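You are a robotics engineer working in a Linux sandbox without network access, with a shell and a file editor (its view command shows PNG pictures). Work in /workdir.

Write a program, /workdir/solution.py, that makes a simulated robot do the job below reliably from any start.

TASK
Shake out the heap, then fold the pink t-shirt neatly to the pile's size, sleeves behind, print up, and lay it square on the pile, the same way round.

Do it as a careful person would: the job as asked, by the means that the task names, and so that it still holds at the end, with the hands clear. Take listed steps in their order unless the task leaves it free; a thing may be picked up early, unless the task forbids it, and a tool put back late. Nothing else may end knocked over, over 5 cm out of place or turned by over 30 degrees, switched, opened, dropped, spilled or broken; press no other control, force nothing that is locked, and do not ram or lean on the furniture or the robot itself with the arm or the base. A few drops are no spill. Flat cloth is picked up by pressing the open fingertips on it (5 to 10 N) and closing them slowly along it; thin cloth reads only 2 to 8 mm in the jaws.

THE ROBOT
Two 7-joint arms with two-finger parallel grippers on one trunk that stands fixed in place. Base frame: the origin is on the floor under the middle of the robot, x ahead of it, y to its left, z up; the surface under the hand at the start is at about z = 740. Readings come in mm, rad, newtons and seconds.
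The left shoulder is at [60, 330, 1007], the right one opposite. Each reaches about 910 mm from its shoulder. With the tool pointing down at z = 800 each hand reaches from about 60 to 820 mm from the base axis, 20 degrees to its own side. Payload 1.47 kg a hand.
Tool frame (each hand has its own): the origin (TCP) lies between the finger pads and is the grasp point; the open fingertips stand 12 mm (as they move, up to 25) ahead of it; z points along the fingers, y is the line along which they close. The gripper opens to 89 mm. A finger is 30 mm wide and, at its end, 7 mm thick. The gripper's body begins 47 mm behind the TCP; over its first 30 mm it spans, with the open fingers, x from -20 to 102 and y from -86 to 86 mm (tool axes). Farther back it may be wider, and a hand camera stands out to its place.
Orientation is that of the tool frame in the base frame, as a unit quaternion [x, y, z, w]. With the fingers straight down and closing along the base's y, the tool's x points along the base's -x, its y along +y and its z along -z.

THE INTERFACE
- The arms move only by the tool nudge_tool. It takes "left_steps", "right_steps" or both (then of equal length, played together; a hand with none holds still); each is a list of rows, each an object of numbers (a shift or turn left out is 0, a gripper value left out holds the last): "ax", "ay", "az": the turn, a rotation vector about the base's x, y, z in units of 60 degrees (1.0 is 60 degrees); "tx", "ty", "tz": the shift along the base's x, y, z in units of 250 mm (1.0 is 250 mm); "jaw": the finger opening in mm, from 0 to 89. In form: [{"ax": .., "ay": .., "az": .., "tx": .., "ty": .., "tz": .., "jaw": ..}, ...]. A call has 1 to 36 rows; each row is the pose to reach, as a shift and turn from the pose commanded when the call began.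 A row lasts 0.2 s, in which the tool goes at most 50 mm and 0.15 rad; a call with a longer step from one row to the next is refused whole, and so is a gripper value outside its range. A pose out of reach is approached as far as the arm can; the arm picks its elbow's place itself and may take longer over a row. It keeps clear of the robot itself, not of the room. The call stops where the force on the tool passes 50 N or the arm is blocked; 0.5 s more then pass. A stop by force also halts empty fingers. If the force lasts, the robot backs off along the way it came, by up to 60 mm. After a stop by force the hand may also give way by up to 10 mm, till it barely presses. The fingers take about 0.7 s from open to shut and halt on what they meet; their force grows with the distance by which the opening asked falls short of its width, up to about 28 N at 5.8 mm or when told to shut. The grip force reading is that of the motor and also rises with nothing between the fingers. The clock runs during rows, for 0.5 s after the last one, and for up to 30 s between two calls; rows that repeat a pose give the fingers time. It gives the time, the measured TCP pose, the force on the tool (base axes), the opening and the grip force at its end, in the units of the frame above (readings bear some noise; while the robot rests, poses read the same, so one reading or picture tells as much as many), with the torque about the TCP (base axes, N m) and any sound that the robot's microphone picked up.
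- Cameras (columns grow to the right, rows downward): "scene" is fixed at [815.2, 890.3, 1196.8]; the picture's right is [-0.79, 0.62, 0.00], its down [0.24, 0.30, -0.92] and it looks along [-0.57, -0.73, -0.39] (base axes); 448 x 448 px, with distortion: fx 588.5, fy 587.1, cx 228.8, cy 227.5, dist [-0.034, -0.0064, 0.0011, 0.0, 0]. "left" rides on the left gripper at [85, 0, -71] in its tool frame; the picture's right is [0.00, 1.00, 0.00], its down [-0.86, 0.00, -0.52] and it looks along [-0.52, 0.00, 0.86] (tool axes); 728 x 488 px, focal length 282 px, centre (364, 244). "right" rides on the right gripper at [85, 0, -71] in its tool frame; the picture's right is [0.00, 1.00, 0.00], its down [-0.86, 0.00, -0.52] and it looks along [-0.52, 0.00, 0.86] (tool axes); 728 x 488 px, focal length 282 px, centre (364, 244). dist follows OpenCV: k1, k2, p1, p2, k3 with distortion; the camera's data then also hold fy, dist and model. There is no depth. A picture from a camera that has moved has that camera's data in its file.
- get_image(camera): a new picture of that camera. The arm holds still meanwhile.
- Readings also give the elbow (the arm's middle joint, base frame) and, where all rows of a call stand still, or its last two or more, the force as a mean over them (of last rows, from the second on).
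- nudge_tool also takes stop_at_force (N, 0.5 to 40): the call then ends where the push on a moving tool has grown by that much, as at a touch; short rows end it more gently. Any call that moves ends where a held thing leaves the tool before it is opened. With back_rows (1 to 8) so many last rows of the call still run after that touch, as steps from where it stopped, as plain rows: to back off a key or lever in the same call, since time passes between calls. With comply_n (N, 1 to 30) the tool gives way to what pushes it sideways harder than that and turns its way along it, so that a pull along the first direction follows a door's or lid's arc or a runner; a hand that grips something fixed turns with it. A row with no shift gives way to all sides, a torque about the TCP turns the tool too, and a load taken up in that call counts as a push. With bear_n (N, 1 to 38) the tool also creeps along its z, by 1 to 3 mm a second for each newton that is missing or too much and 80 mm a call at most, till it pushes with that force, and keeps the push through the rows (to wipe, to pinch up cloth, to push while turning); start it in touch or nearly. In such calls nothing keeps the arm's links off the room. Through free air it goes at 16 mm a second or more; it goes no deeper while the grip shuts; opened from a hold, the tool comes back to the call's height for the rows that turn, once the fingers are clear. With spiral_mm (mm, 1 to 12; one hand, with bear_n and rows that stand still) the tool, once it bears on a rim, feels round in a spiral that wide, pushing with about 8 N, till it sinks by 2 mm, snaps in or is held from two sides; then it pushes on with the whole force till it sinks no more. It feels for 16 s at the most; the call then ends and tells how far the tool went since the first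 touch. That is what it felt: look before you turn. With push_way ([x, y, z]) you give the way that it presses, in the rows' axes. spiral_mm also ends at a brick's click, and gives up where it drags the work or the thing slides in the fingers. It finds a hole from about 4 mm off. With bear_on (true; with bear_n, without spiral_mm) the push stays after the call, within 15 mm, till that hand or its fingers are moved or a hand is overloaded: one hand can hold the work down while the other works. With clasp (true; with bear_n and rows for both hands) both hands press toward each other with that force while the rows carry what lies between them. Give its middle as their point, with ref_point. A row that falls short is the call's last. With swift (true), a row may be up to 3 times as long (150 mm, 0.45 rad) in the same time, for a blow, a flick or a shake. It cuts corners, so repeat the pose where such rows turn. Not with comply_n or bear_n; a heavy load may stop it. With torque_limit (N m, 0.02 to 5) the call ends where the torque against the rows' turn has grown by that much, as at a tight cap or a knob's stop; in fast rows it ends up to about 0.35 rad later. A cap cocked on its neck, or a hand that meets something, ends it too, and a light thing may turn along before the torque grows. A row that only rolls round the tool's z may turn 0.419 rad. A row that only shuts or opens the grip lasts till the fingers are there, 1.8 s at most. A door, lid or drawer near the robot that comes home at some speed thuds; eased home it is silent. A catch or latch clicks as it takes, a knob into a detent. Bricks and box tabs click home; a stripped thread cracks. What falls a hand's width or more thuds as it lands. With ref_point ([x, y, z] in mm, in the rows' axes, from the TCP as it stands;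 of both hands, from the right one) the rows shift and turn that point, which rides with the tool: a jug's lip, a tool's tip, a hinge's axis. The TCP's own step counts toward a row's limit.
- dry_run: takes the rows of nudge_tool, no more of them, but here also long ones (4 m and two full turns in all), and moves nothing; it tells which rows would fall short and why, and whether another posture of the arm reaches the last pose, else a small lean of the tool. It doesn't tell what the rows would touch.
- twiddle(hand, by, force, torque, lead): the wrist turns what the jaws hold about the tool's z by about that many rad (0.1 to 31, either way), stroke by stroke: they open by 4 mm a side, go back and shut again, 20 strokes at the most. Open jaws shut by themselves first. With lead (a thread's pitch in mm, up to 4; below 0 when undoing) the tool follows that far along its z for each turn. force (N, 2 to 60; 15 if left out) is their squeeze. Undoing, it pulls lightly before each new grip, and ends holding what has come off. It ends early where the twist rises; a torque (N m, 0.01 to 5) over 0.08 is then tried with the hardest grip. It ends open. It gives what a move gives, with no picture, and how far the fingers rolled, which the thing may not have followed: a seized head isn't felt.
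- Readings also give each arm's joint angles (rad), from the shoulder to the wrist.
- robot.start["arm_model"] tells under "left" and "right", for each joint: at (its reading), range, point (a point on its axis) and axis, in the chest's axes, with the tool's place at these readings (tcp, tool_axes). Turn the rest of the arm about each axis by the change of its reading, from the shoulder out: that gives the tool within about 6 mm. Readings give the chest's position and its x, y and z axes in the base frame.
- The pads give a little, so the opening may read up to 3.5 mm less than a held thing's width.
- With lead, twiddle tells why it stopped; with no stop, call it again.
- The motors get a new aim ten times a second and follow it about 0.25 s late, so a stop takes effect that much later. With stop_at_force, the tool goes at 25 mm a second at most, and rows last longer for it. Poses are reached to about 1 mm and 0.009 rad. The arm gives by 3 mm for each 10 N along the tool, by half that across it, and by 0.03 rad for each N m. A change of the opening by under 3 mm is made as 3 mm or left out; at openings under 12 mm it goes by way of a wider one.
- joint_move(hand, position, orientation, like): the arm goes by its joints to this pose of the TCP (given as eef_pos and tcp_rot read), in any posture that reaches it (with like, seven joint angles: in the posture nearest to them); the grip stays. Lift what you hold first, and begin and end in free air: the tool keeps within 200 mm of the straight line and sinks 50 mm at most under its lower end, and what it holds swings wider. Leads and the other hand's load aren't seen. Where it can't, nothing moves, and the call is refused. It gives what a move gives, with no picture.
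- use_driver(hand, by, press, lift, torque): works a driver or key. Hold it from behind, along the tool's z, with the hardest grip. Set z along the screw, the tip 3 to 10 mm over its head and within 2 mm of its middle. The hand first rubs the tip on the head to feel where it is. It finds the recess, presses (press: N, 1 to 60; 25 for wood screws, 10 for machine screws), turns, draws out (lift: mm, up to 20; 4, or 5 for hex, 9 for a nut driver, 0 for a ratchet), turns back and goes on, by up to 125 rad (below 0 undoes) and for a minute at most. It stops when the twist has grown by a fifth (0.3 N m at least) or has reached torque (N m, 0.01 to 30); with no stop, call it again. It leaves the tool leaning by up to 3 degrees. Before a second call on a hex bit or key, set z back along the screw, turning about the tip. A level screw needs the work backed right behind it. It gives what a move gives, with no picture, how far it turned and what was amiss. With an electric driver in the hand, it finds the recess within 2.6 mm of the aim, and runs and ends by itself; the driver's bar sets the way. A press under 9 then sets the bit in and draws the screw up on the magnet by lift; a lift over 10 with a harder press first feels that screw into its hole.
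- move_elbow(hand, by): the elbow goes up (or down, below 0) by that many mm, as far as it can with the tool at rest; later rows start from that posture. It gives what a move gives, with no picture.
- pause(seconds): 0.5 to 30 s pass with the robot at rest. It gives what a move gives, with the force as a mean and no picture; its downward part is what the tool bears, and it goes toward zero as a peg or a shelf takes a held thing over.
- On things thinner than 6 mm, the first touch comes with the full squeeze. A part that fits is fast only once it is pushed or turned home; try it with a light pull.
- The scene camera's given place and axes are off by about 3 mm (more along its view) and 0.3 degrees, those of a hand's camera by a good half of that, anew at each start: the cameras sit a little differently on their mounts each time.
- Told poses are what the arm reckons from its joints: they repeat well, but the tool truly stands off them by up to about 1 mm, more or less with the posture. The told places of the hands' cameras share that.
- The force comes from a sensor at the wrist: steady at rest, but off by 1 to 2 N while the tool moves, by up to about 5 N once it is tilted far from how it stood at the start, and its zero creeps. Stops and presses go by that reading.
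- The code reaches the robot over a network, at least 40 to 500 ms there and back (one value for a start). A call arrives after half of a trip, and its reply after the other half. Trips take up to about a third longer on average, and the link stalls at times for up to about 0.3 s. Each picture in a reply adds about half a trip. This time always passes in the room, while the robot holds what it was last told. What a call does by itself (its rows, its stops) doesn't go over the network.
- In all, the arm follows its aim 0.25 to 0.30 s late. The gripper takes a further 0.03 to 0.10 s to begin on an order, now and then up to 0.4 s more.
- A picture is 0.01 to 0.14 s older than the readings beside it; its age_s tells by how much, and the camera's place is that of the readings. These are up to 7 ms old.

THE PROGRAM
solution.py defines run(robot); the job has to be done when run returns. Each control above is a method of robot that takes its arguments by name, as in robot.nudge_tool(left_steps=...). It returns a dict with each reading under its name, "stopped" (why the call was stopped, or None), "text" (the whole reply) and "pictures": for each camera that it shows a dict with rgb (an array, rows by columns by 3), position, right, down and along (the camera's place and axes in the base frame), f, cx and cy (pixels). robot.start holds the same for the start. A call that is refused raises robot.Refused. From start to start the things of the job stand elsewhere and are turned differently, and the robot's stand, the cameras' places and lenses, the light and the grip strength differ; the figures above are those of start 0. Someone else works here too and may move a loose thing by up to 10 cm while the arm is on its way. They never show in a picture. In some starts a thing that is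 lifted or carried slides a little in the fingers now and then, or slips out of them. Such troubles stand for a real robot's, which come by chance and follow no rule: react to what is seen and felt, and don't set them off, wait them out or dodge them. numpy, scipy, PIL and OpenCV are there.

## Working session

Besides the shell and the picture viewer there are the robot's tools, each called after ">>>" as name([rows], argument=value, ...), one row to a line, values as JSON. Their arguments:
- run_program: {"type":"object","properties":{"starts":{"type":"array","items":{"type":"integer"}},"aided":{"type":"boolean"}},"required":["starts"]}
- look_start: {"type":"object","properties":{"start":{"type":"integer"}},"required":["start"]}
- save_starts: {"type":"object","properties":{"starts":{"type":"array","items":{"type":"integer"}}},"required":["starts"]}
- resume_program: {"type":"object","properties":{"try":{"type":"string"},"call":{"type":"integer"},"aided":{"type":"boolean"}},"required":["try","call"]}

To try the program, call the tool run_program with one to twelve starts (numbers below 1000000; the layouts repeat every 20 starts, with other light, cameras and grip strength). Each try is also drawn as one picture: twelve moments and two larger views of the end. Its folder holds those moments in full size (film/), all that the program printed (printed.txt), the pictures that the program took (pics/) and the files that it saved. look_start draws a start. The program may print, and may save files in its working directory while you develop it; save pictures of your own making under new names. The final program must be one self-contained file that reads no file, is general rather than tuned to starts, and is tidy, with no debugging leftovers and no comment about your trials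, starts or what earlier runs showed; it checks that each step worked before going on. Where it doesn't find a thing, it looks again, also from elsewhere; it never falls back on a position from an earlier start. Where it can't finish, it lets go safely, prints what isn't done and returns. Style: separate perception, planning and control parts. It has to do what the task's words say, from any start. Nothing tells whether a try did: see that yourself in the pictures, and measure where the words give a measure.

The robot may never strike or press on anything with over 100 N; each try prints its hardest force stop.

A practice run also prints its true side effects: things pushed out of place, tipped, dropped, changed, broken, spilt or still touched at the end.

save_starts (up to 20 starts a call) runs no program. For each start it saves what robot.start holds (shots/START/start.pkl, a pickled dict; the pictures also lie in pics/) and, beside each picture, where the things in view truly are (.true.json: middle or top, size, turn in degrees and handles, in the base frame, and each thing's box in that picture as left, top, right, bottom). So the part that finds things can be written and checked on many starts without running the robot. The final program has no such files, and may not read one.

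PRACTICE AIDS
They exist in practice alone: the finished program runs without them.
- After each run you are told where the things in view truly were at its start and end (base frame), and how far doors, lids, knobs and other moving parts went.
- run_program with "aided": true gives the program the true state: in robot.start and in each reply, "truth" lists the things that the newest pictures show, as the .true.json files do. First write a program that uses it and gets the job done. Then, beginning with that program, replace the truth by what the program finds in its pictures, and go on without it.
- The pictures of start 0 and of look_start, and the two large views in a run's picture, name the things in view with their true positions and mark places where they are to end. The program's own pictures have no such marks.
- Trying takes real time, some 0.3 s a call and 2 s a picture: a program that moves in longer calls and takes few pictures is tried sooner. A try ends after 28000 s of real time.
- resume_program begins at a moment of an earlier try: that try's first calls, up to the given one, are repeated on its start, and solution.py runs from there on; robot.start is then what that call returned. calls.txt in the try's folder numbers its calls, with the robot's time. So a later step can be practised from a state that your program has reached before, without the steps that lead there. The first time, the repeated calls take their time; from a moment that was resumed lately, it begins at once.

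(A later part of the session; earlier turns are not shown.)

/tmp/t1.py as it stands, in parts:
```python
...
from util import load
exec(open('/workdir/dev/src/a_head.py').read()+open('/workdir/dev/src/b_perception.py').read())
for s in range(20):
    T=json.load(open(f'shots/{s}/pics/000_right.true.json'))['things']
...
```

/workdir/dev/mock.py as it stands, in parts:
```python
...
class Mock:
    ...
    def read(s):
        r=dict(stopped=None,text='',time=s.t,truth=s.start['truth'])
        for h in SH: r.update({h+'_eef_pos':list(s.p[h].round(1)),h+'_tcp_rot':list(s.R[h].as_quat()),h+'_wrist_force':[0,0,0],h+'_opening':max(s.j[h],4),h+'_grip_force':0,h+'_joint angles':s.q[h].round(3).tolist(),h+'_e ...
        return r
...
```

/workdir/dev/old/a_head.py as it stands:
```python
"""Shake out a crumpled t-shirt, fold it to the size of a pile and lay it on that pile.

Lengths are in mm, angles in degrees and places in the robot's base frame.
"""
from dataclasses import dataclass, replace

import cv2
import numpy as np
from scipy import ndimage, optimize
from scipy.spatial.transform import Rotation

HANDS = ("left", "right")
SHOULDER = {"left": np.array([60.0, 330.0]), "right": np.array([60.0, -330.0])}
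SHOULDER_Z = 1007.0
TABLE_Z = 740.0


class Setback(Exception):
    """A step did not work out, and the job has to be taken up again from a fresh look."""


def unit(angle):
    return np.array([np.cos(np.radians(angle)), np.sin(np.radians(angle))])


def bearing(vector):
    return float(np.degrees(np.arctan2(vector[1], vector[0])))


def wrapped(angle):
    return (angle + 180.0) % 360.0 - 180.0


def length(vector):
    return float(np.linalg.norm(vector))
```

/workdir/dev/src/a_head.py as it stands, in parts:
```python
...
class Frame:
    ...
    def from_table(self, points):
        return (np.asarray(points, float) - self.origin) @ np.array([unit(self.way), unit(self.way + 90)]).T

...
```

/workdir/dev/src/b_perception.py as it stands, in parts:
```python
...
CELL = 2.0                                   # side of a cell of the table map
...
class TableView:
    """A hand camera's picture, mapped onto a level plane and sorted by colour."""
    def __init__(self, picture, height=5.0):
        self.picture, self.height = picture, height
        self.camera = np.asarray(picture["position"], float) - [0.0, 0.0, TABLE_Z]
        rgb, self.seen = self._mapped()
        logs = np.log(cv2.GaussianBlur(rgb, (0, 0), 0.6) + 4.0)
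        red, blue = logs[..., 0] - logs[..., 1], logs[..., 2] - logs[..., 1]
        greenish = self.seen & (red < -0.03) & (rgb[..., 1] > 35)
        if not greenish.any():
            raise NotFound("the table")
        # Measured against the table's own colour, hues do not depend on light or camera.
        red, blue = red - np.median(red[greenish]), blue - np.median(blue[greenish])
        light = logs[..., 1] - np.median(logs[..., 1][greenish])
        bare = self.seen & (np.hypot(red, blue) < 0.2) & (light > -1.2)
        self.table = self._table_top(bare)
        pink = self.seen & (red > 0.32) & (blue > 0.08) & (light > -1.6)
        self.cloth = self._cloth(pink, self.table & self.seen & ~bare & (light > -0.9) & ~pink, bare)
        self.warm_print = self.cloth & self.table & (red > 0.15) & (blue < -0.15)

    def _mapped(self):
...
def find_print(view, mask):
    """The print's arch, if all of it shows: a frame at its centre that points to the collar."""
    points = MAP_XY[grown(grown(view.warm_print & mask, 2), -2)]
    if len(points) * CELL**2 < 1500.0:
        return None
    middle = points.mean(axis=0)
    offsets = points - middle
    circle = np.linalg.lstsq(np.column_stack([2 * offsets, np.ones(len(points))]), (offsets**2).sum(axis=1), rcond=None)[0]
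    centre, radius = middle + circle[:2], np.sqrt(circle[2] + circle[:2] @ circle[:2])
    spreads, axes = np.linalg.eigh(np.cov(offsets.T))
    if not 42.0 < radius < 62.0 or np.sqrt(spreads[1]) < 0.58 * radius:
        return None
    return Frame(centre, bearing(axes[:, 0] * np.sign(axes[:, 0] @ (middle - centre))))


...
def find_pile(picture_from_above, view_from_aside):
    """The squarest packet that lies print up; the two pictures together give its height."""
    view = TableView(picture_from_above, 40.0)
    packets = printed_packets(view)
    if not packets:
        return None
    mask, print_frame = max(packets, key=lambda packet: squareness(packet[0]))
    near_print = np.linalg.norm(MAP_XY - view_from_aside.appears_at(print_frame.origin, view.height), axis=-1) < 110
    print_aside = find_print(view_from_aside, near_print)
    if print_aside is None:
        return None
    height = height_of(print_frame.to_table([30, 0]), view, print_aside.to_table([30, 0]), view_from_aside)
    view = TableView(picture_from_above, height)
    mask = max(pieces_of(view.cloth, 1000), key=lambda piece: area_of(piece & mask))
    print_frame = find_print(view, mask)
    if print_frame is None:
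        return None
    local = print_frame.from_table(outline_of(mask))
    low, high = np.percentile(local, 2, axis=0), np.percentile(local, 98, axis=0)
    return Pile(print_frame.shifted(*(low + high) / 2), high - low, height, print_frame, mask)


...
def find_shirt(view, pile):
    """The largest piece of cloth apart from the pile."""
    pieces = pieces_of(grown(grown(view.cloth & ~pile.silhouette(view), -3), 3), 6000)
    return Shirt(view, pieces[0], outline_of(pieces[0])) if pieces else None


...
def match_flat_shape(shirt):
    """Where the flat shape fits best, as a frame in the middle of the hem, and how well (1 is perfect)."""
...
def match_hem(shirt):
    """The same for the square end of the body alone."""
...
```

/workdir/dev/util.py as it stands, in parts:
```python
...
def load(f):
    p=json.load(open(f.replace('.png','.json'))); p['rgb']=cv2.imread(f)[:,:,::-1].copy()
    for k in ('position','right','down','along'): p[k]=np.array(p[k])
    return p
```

View /workdir/view/m.png

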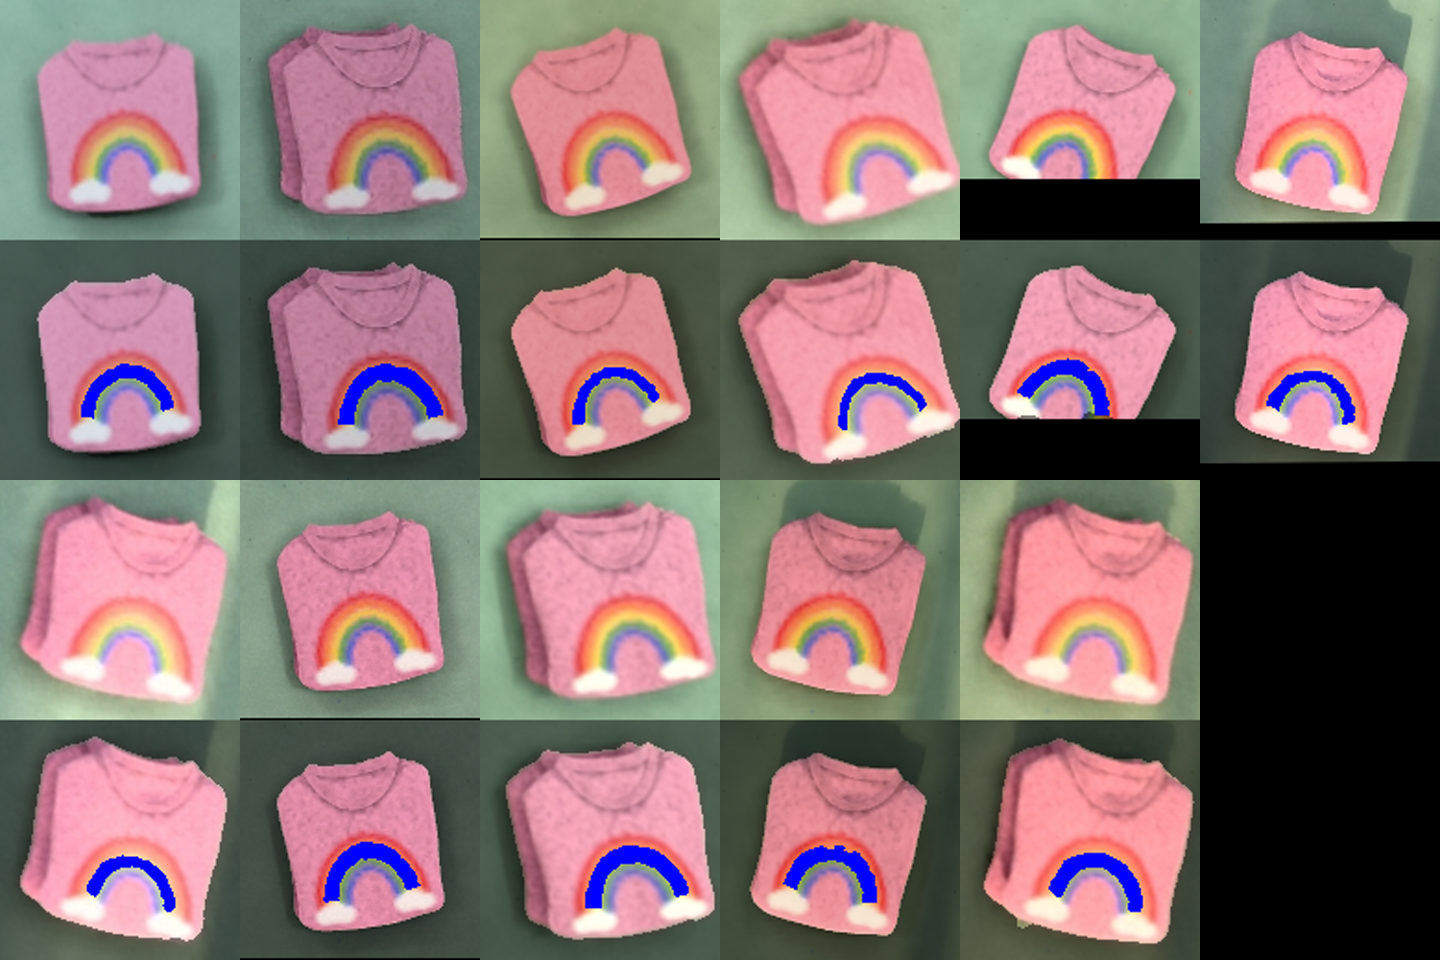

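```bash
cd /workdir; python3 - <<'PY'
p='dev/src/b_perception.py'; s=open(p).read()
s=s.replace("""        self.warm_print = self.cloth & self.table & (red > 0.15) & (blue < -0.15)
""","""        yellowish = blue < (np.median(blue[pink]) if pink.any() else 0.0) - 0.38
        self.warm_print = self.cloth & self.table & (red > 0.15) & yellowish
""")
s=s.replace("if len(points) * CELL**2 < 1500.0:","if len(points) * CELL**2 < 900.0:")
s=s.replace("    if not 42.0 < radius < 62.0 or","    DBG.append((round(len(points)*4),round(radius,1),round(np.sqrt(spreads[1])/radius,2),round(np.std(np.linalg.norm(points-centre,axis=1)),1)))\n    if not 36.0 < radius < 62.0 or")
s=s.replace("np.percentile(local, 2, axis=0), np.percentile(local, 98, axis=0)","local.min(axis=0), local.max(axis=0)")
open(p,'w').write(s)
PY
sed -i 's/^for s in range(20):/DBG=[]\nfor s in range(20):\n    print("      ",[tuple(map(float,d)) for d in DBG]); DBG.clear()/' /tmp/t1.py; python3 /tmp/t1.py
cat > /tmp/t3.py <<'EOF'
import sys,glob,json,time; sys.path.insert(0,'/workdir/dev')
from util import load
exec(open('/workdir/dev/src/a_head.py').read()+open('/workdir/dev/src/b_perception.py').read())
DBG=[]
for s,runs in [(s,['008']) for s in (0,2,3,4,5,6,7,8,10,12,14)]+[(1,['008','009','013','012','010'])]:
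    f=[x for r in runs for x in sorted(glob.glob(f'runs/{r}_start{s}/pics/*left.png')) if not x.endswith('000_left.png')]
    pile=find_pile(load(f'shots/{s}/pics/000_right.png'),TableView(load(f[0])))
    out=[]
    for x in f[1:]:
        t=time.process_time(); v=TableView(load(x)); sh=find_shirt(v,pile); F,fit=match_flat_shape(sh); H,h=match_hem(sh); DBG.clear(); P=find_print(v,sh.mask)
        out.append(f"{fit:.2f}/{h:.2f}"+(f"@{H.way:.0f}" if h>.7 else "")+(f" P{F.from_table(P.origin).round()},{P.way-F.way:.0f}" if P else "")+(f" {[float(q) for q in DBG[0]]}" if DBG else ""))
    print(s,' | '.join(out),round(time.process_time()-t,1))
EOF
python3 /tmp/t3.py
```

```text
       []
0 [-5.  -2.8] 0.5 [189. 170.] 37.0 [-49.4  -0.6] 0.92 29260.0
       [(2800.0, 43.7, 0.75, 5.5), (3264.0, 46.9, 0.75, 6.0), (2848.0, 43.9, 0.75, 5.6)]
1 [-6.6 -4.8] 0.4 [185. 167.] 41.5 [-50.2   0.6] 0.91 28144.0
       [(2752.0, 43.6, 0.75, 5.4), (3304.0, 48.3, 0.75, 5.9), (2728.0, 43.3, 0.75, 5.4)]
2 [-5.2 -3.3] 0.4 [192. 175.] 32.5 [-50.2  -1.6] 0.92 30580.0
       [(2696.0, 43.2, 0.75, 5.3), (3048.0, 45.5, 0.75, 5.8), (2772.0, 44.2, 0.74, 5.4)]
3 [-7.1 -1.1] 0.6 [191. 173.] 39.3 [-47.4  -1.9] 0.92 29768.0
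       [(2292.0, 41.9, 0.74, 4.8), (2984.0, 46.7, 0.75, 5.5), (2304.0, 42.1, 0.74, 4.8)]
4 [-4.1 -1.4] 0.6 [187. 172.] 38.9 [-53.1  -1.7] 0.92 29092.0
       [(2072.0, 42.6, 0.75, 4.4), (2028.0, 44.0, 0.73, 4.2), (2096.0, 42.7, 0.74, 4.4)]
5 [-2.8 -1.3] 0.3 [189. 170.] 39.2 [-51.1  -0.2] 0.92 29376.0
       [(2956.0, 43.7, 0.75, 5.7), (3244.0, 46.7, 0.75, 5.9), (2972.0, 43.8, 0.76, 5.7)]
6 [-5.3 -4.4] -0.3 [188. 168.] 39.1 [-49.5   0.1] 0.91 28808.0
       [(2908.0, 43.2, 0.76, 5.7), (3484.0, 47.3, 0.75, 6.3), (2932.0, 43.3, 0.76, 5.7)]
7 [-5.  -1.5] 0.7 [184. 166.] 40.5 [-50.4  -0.9] 0.92 27912.0
       [(2652.0, 43.1, 0.75, 5.3), (2440.0, 44.5, 0.74, 4.8), (2656.0, 43.1, 0.75, 5.3)]
8 [-7.9  2.4] 1.5 [190. 179.] 32.2 [-49.3  -6.1] 0.92 30872.0
       [(2724.0, 43.5, 0.75, 5.4), (3312.0, 46.8, 0.75, 6.1), (2852.0, 44.4, 0.75, 5.5)]
9 [(25176, np.float64(0.81), 9.6, 2412)]
       [(2412.0, 41.4, 0.74, 5.3)]
10 [-1.7 -4. ] 1.9 [190. 172.] 33.3 [-53.7   2. ] 0.91 29480.0
       [(2484.0, 41.8, 0.76, 5.2), (2268.0, 42.1, 0.76, 4.8), (2592.0, 42.7, 0.76, 5.2)]
11 [(30556, np.float64(0.92), 0.5, 2904)]
       [(2908.0, 44.4, 0.75, 5.6)]
12 [-4.5 -2.2] 0.3 [185. 168.] 39.7 [-50.1  -1.9] 0.92 28460.0
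       [(2640.0, 42.8, 0.75, 5.3), (3128.0, 46.9, 0.75, 5.8), (2648.0, 42.9, 0.75, 5.3)]
13 [(28840, np.float64(0.92), 0.7, 2720)]
       [(2720.0, 43.3, 0.75, 5.4)]
14 [-7.  -1.6] 0.7 [186. 169.] 39.7 [-48.4  -1.6] 0.92 28900.0
       [(3076.0, 43.5, 0.76, 6.0), (2900.0, 48.6, 0.69, 7.1), (3080.0, 43.6, 0.76, 6.0)]
15 [(29204, np.float64(0.92), -0.1, 2696)]
       [(2700.0, 44.0, 0.75, 5.3)]
16 [(30548, np.float64(0.92), 0.9, 2820)]
       [(2824.0, 44.2, 0.75, 5.5)]
17 [(27964, np.float64(0.86), -0.2, 2932)]
       [(2932.0, 44.5, 0.75, 5.6)]
18 [(29488, np.float64(0.93), -0.2, 2812)]
       [(2812.0, 43.9, 0.75, 5.5)]
19 [(29252, np.float64(0.91), -0.6, 2808)]
0 0.39/0.76@150 | 0.50/0.88@177 | 0.82/0.96@-108 | 0.74/0.90@147 0.4
2 0.36/0.65 | 0.71/0.93@162 | 0.71/0.92@159 | 0.72/0.92@159 0.4
3 0.26/0.62 | 0.79/0.91@162 P[251.  -1.],1 [2432.0, 43.0, 0.75, 4.9] | 0.76/0.93@165 P[249.   2.],3 [2416.0, 43.7, 0.75, 4.8] | 0.74/0.90@168 P[263.   3.],4 [2276.0, 44.8, 0.76, 4.5] 0.4
4 0.37/0.68 | 0.68/0.94@159 | 0.69/0.94@159 | 0.70/0.95@159 0.4
5 0.37/0.70@-9 | 0.68/0.92@159 | 0.70/0.97@159 | 0.71/0.95@159 0.4
6 0.40/0.67 P[149. -16.],86 [1512.0, 40.1, 0.58, 11.3] | 0.56/0.69 [1468.0, 22.4, 0.83, 6.4] | 0.40/0.69 [1700.0, 28.3, 0.78, 6.3] | 0.33/0.60 [1476.0, 29.8, 0.79, 7.1] 0.4
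7 0.48/0.65 | 0.74/0.67 | 0.73/0.93@165 | 0.73/0.93@162 0.4
8 0.39/0.67 [1332.0, 24.6, 0.8, 6.5] | 0.51/0.60 [1076.0, 18.3, 0.89, 6.7] | 0.42/0.59 [996.0, 16.9, 0.93, 7.0] | 0.46/0.70 [1596.0, 26.1, 0.81, 6.9] 0.4
10 0.41/0.66 [1544.0, 25.0, 0.83, 7.0] | 0.48/0.62 [912.0, 15.8, 0.91, 6.3] | 0.44/0.64 [1168.0, 24.3, 0.82, 6.5] | 0.44/0.66 [1016.0, 16.6, 0.92, 6.8] 0.4
12 0.45/0.73@-9 [1756.0, 32.5, 0.75, 6.6] | 0.51/0.67 [1392.0, 25.8, 0.82, 7.2] | 0.67/0.69 | 0.72/0.91@168 0.4
14 0.39/0.62 [996.0, 15.2, 0.8, 5.5] | 0.51/0.65 [1068.0, 18.8, 0.87, 6.4] | 0.87/0.77@45 | 0.83/0.98@168 0.4
1 0.44/0.68 P[149.  32.],45 [2804.0, 46.1, 0.72, 5.7] | 0.70/0.96@159 P[248.   3.],1 [2288.0, 49.4, 0.75, 5.4] | 0.72/0.92@159 P[240.   9.],4 [2320.0, 50.6, 0.72, 5.2] | 0.74/0.92@159 P[254.   5.],0 [2444.0, 48.9, 0.73, 5.3] | 0.70/0.96@159 P[248.   3.],1 [2404.0, 49.3, 0.75, 5.7] | 0.93/0.92@-18 | 0.72/0.73@-18 | 0.93/0.93@-18 | 0.51/0.88@75 [1524.0, 30.2, 0.77, 6.8] | 0.91/0.93@-24 P[224.  -8.],-3 [2660.0, 46.8, 0.74, 5.1] | 0.53/0.71@-3 P[212.  21.],-125 [2800.0, 44.4, 0.75, 5.4] | 0.43/0.72@-18 P[192.  84.],279 [2420.0, 43.2, 0.73, 5.7] | 0.86/0.72@129 | 0.77/0.70 0.4
```

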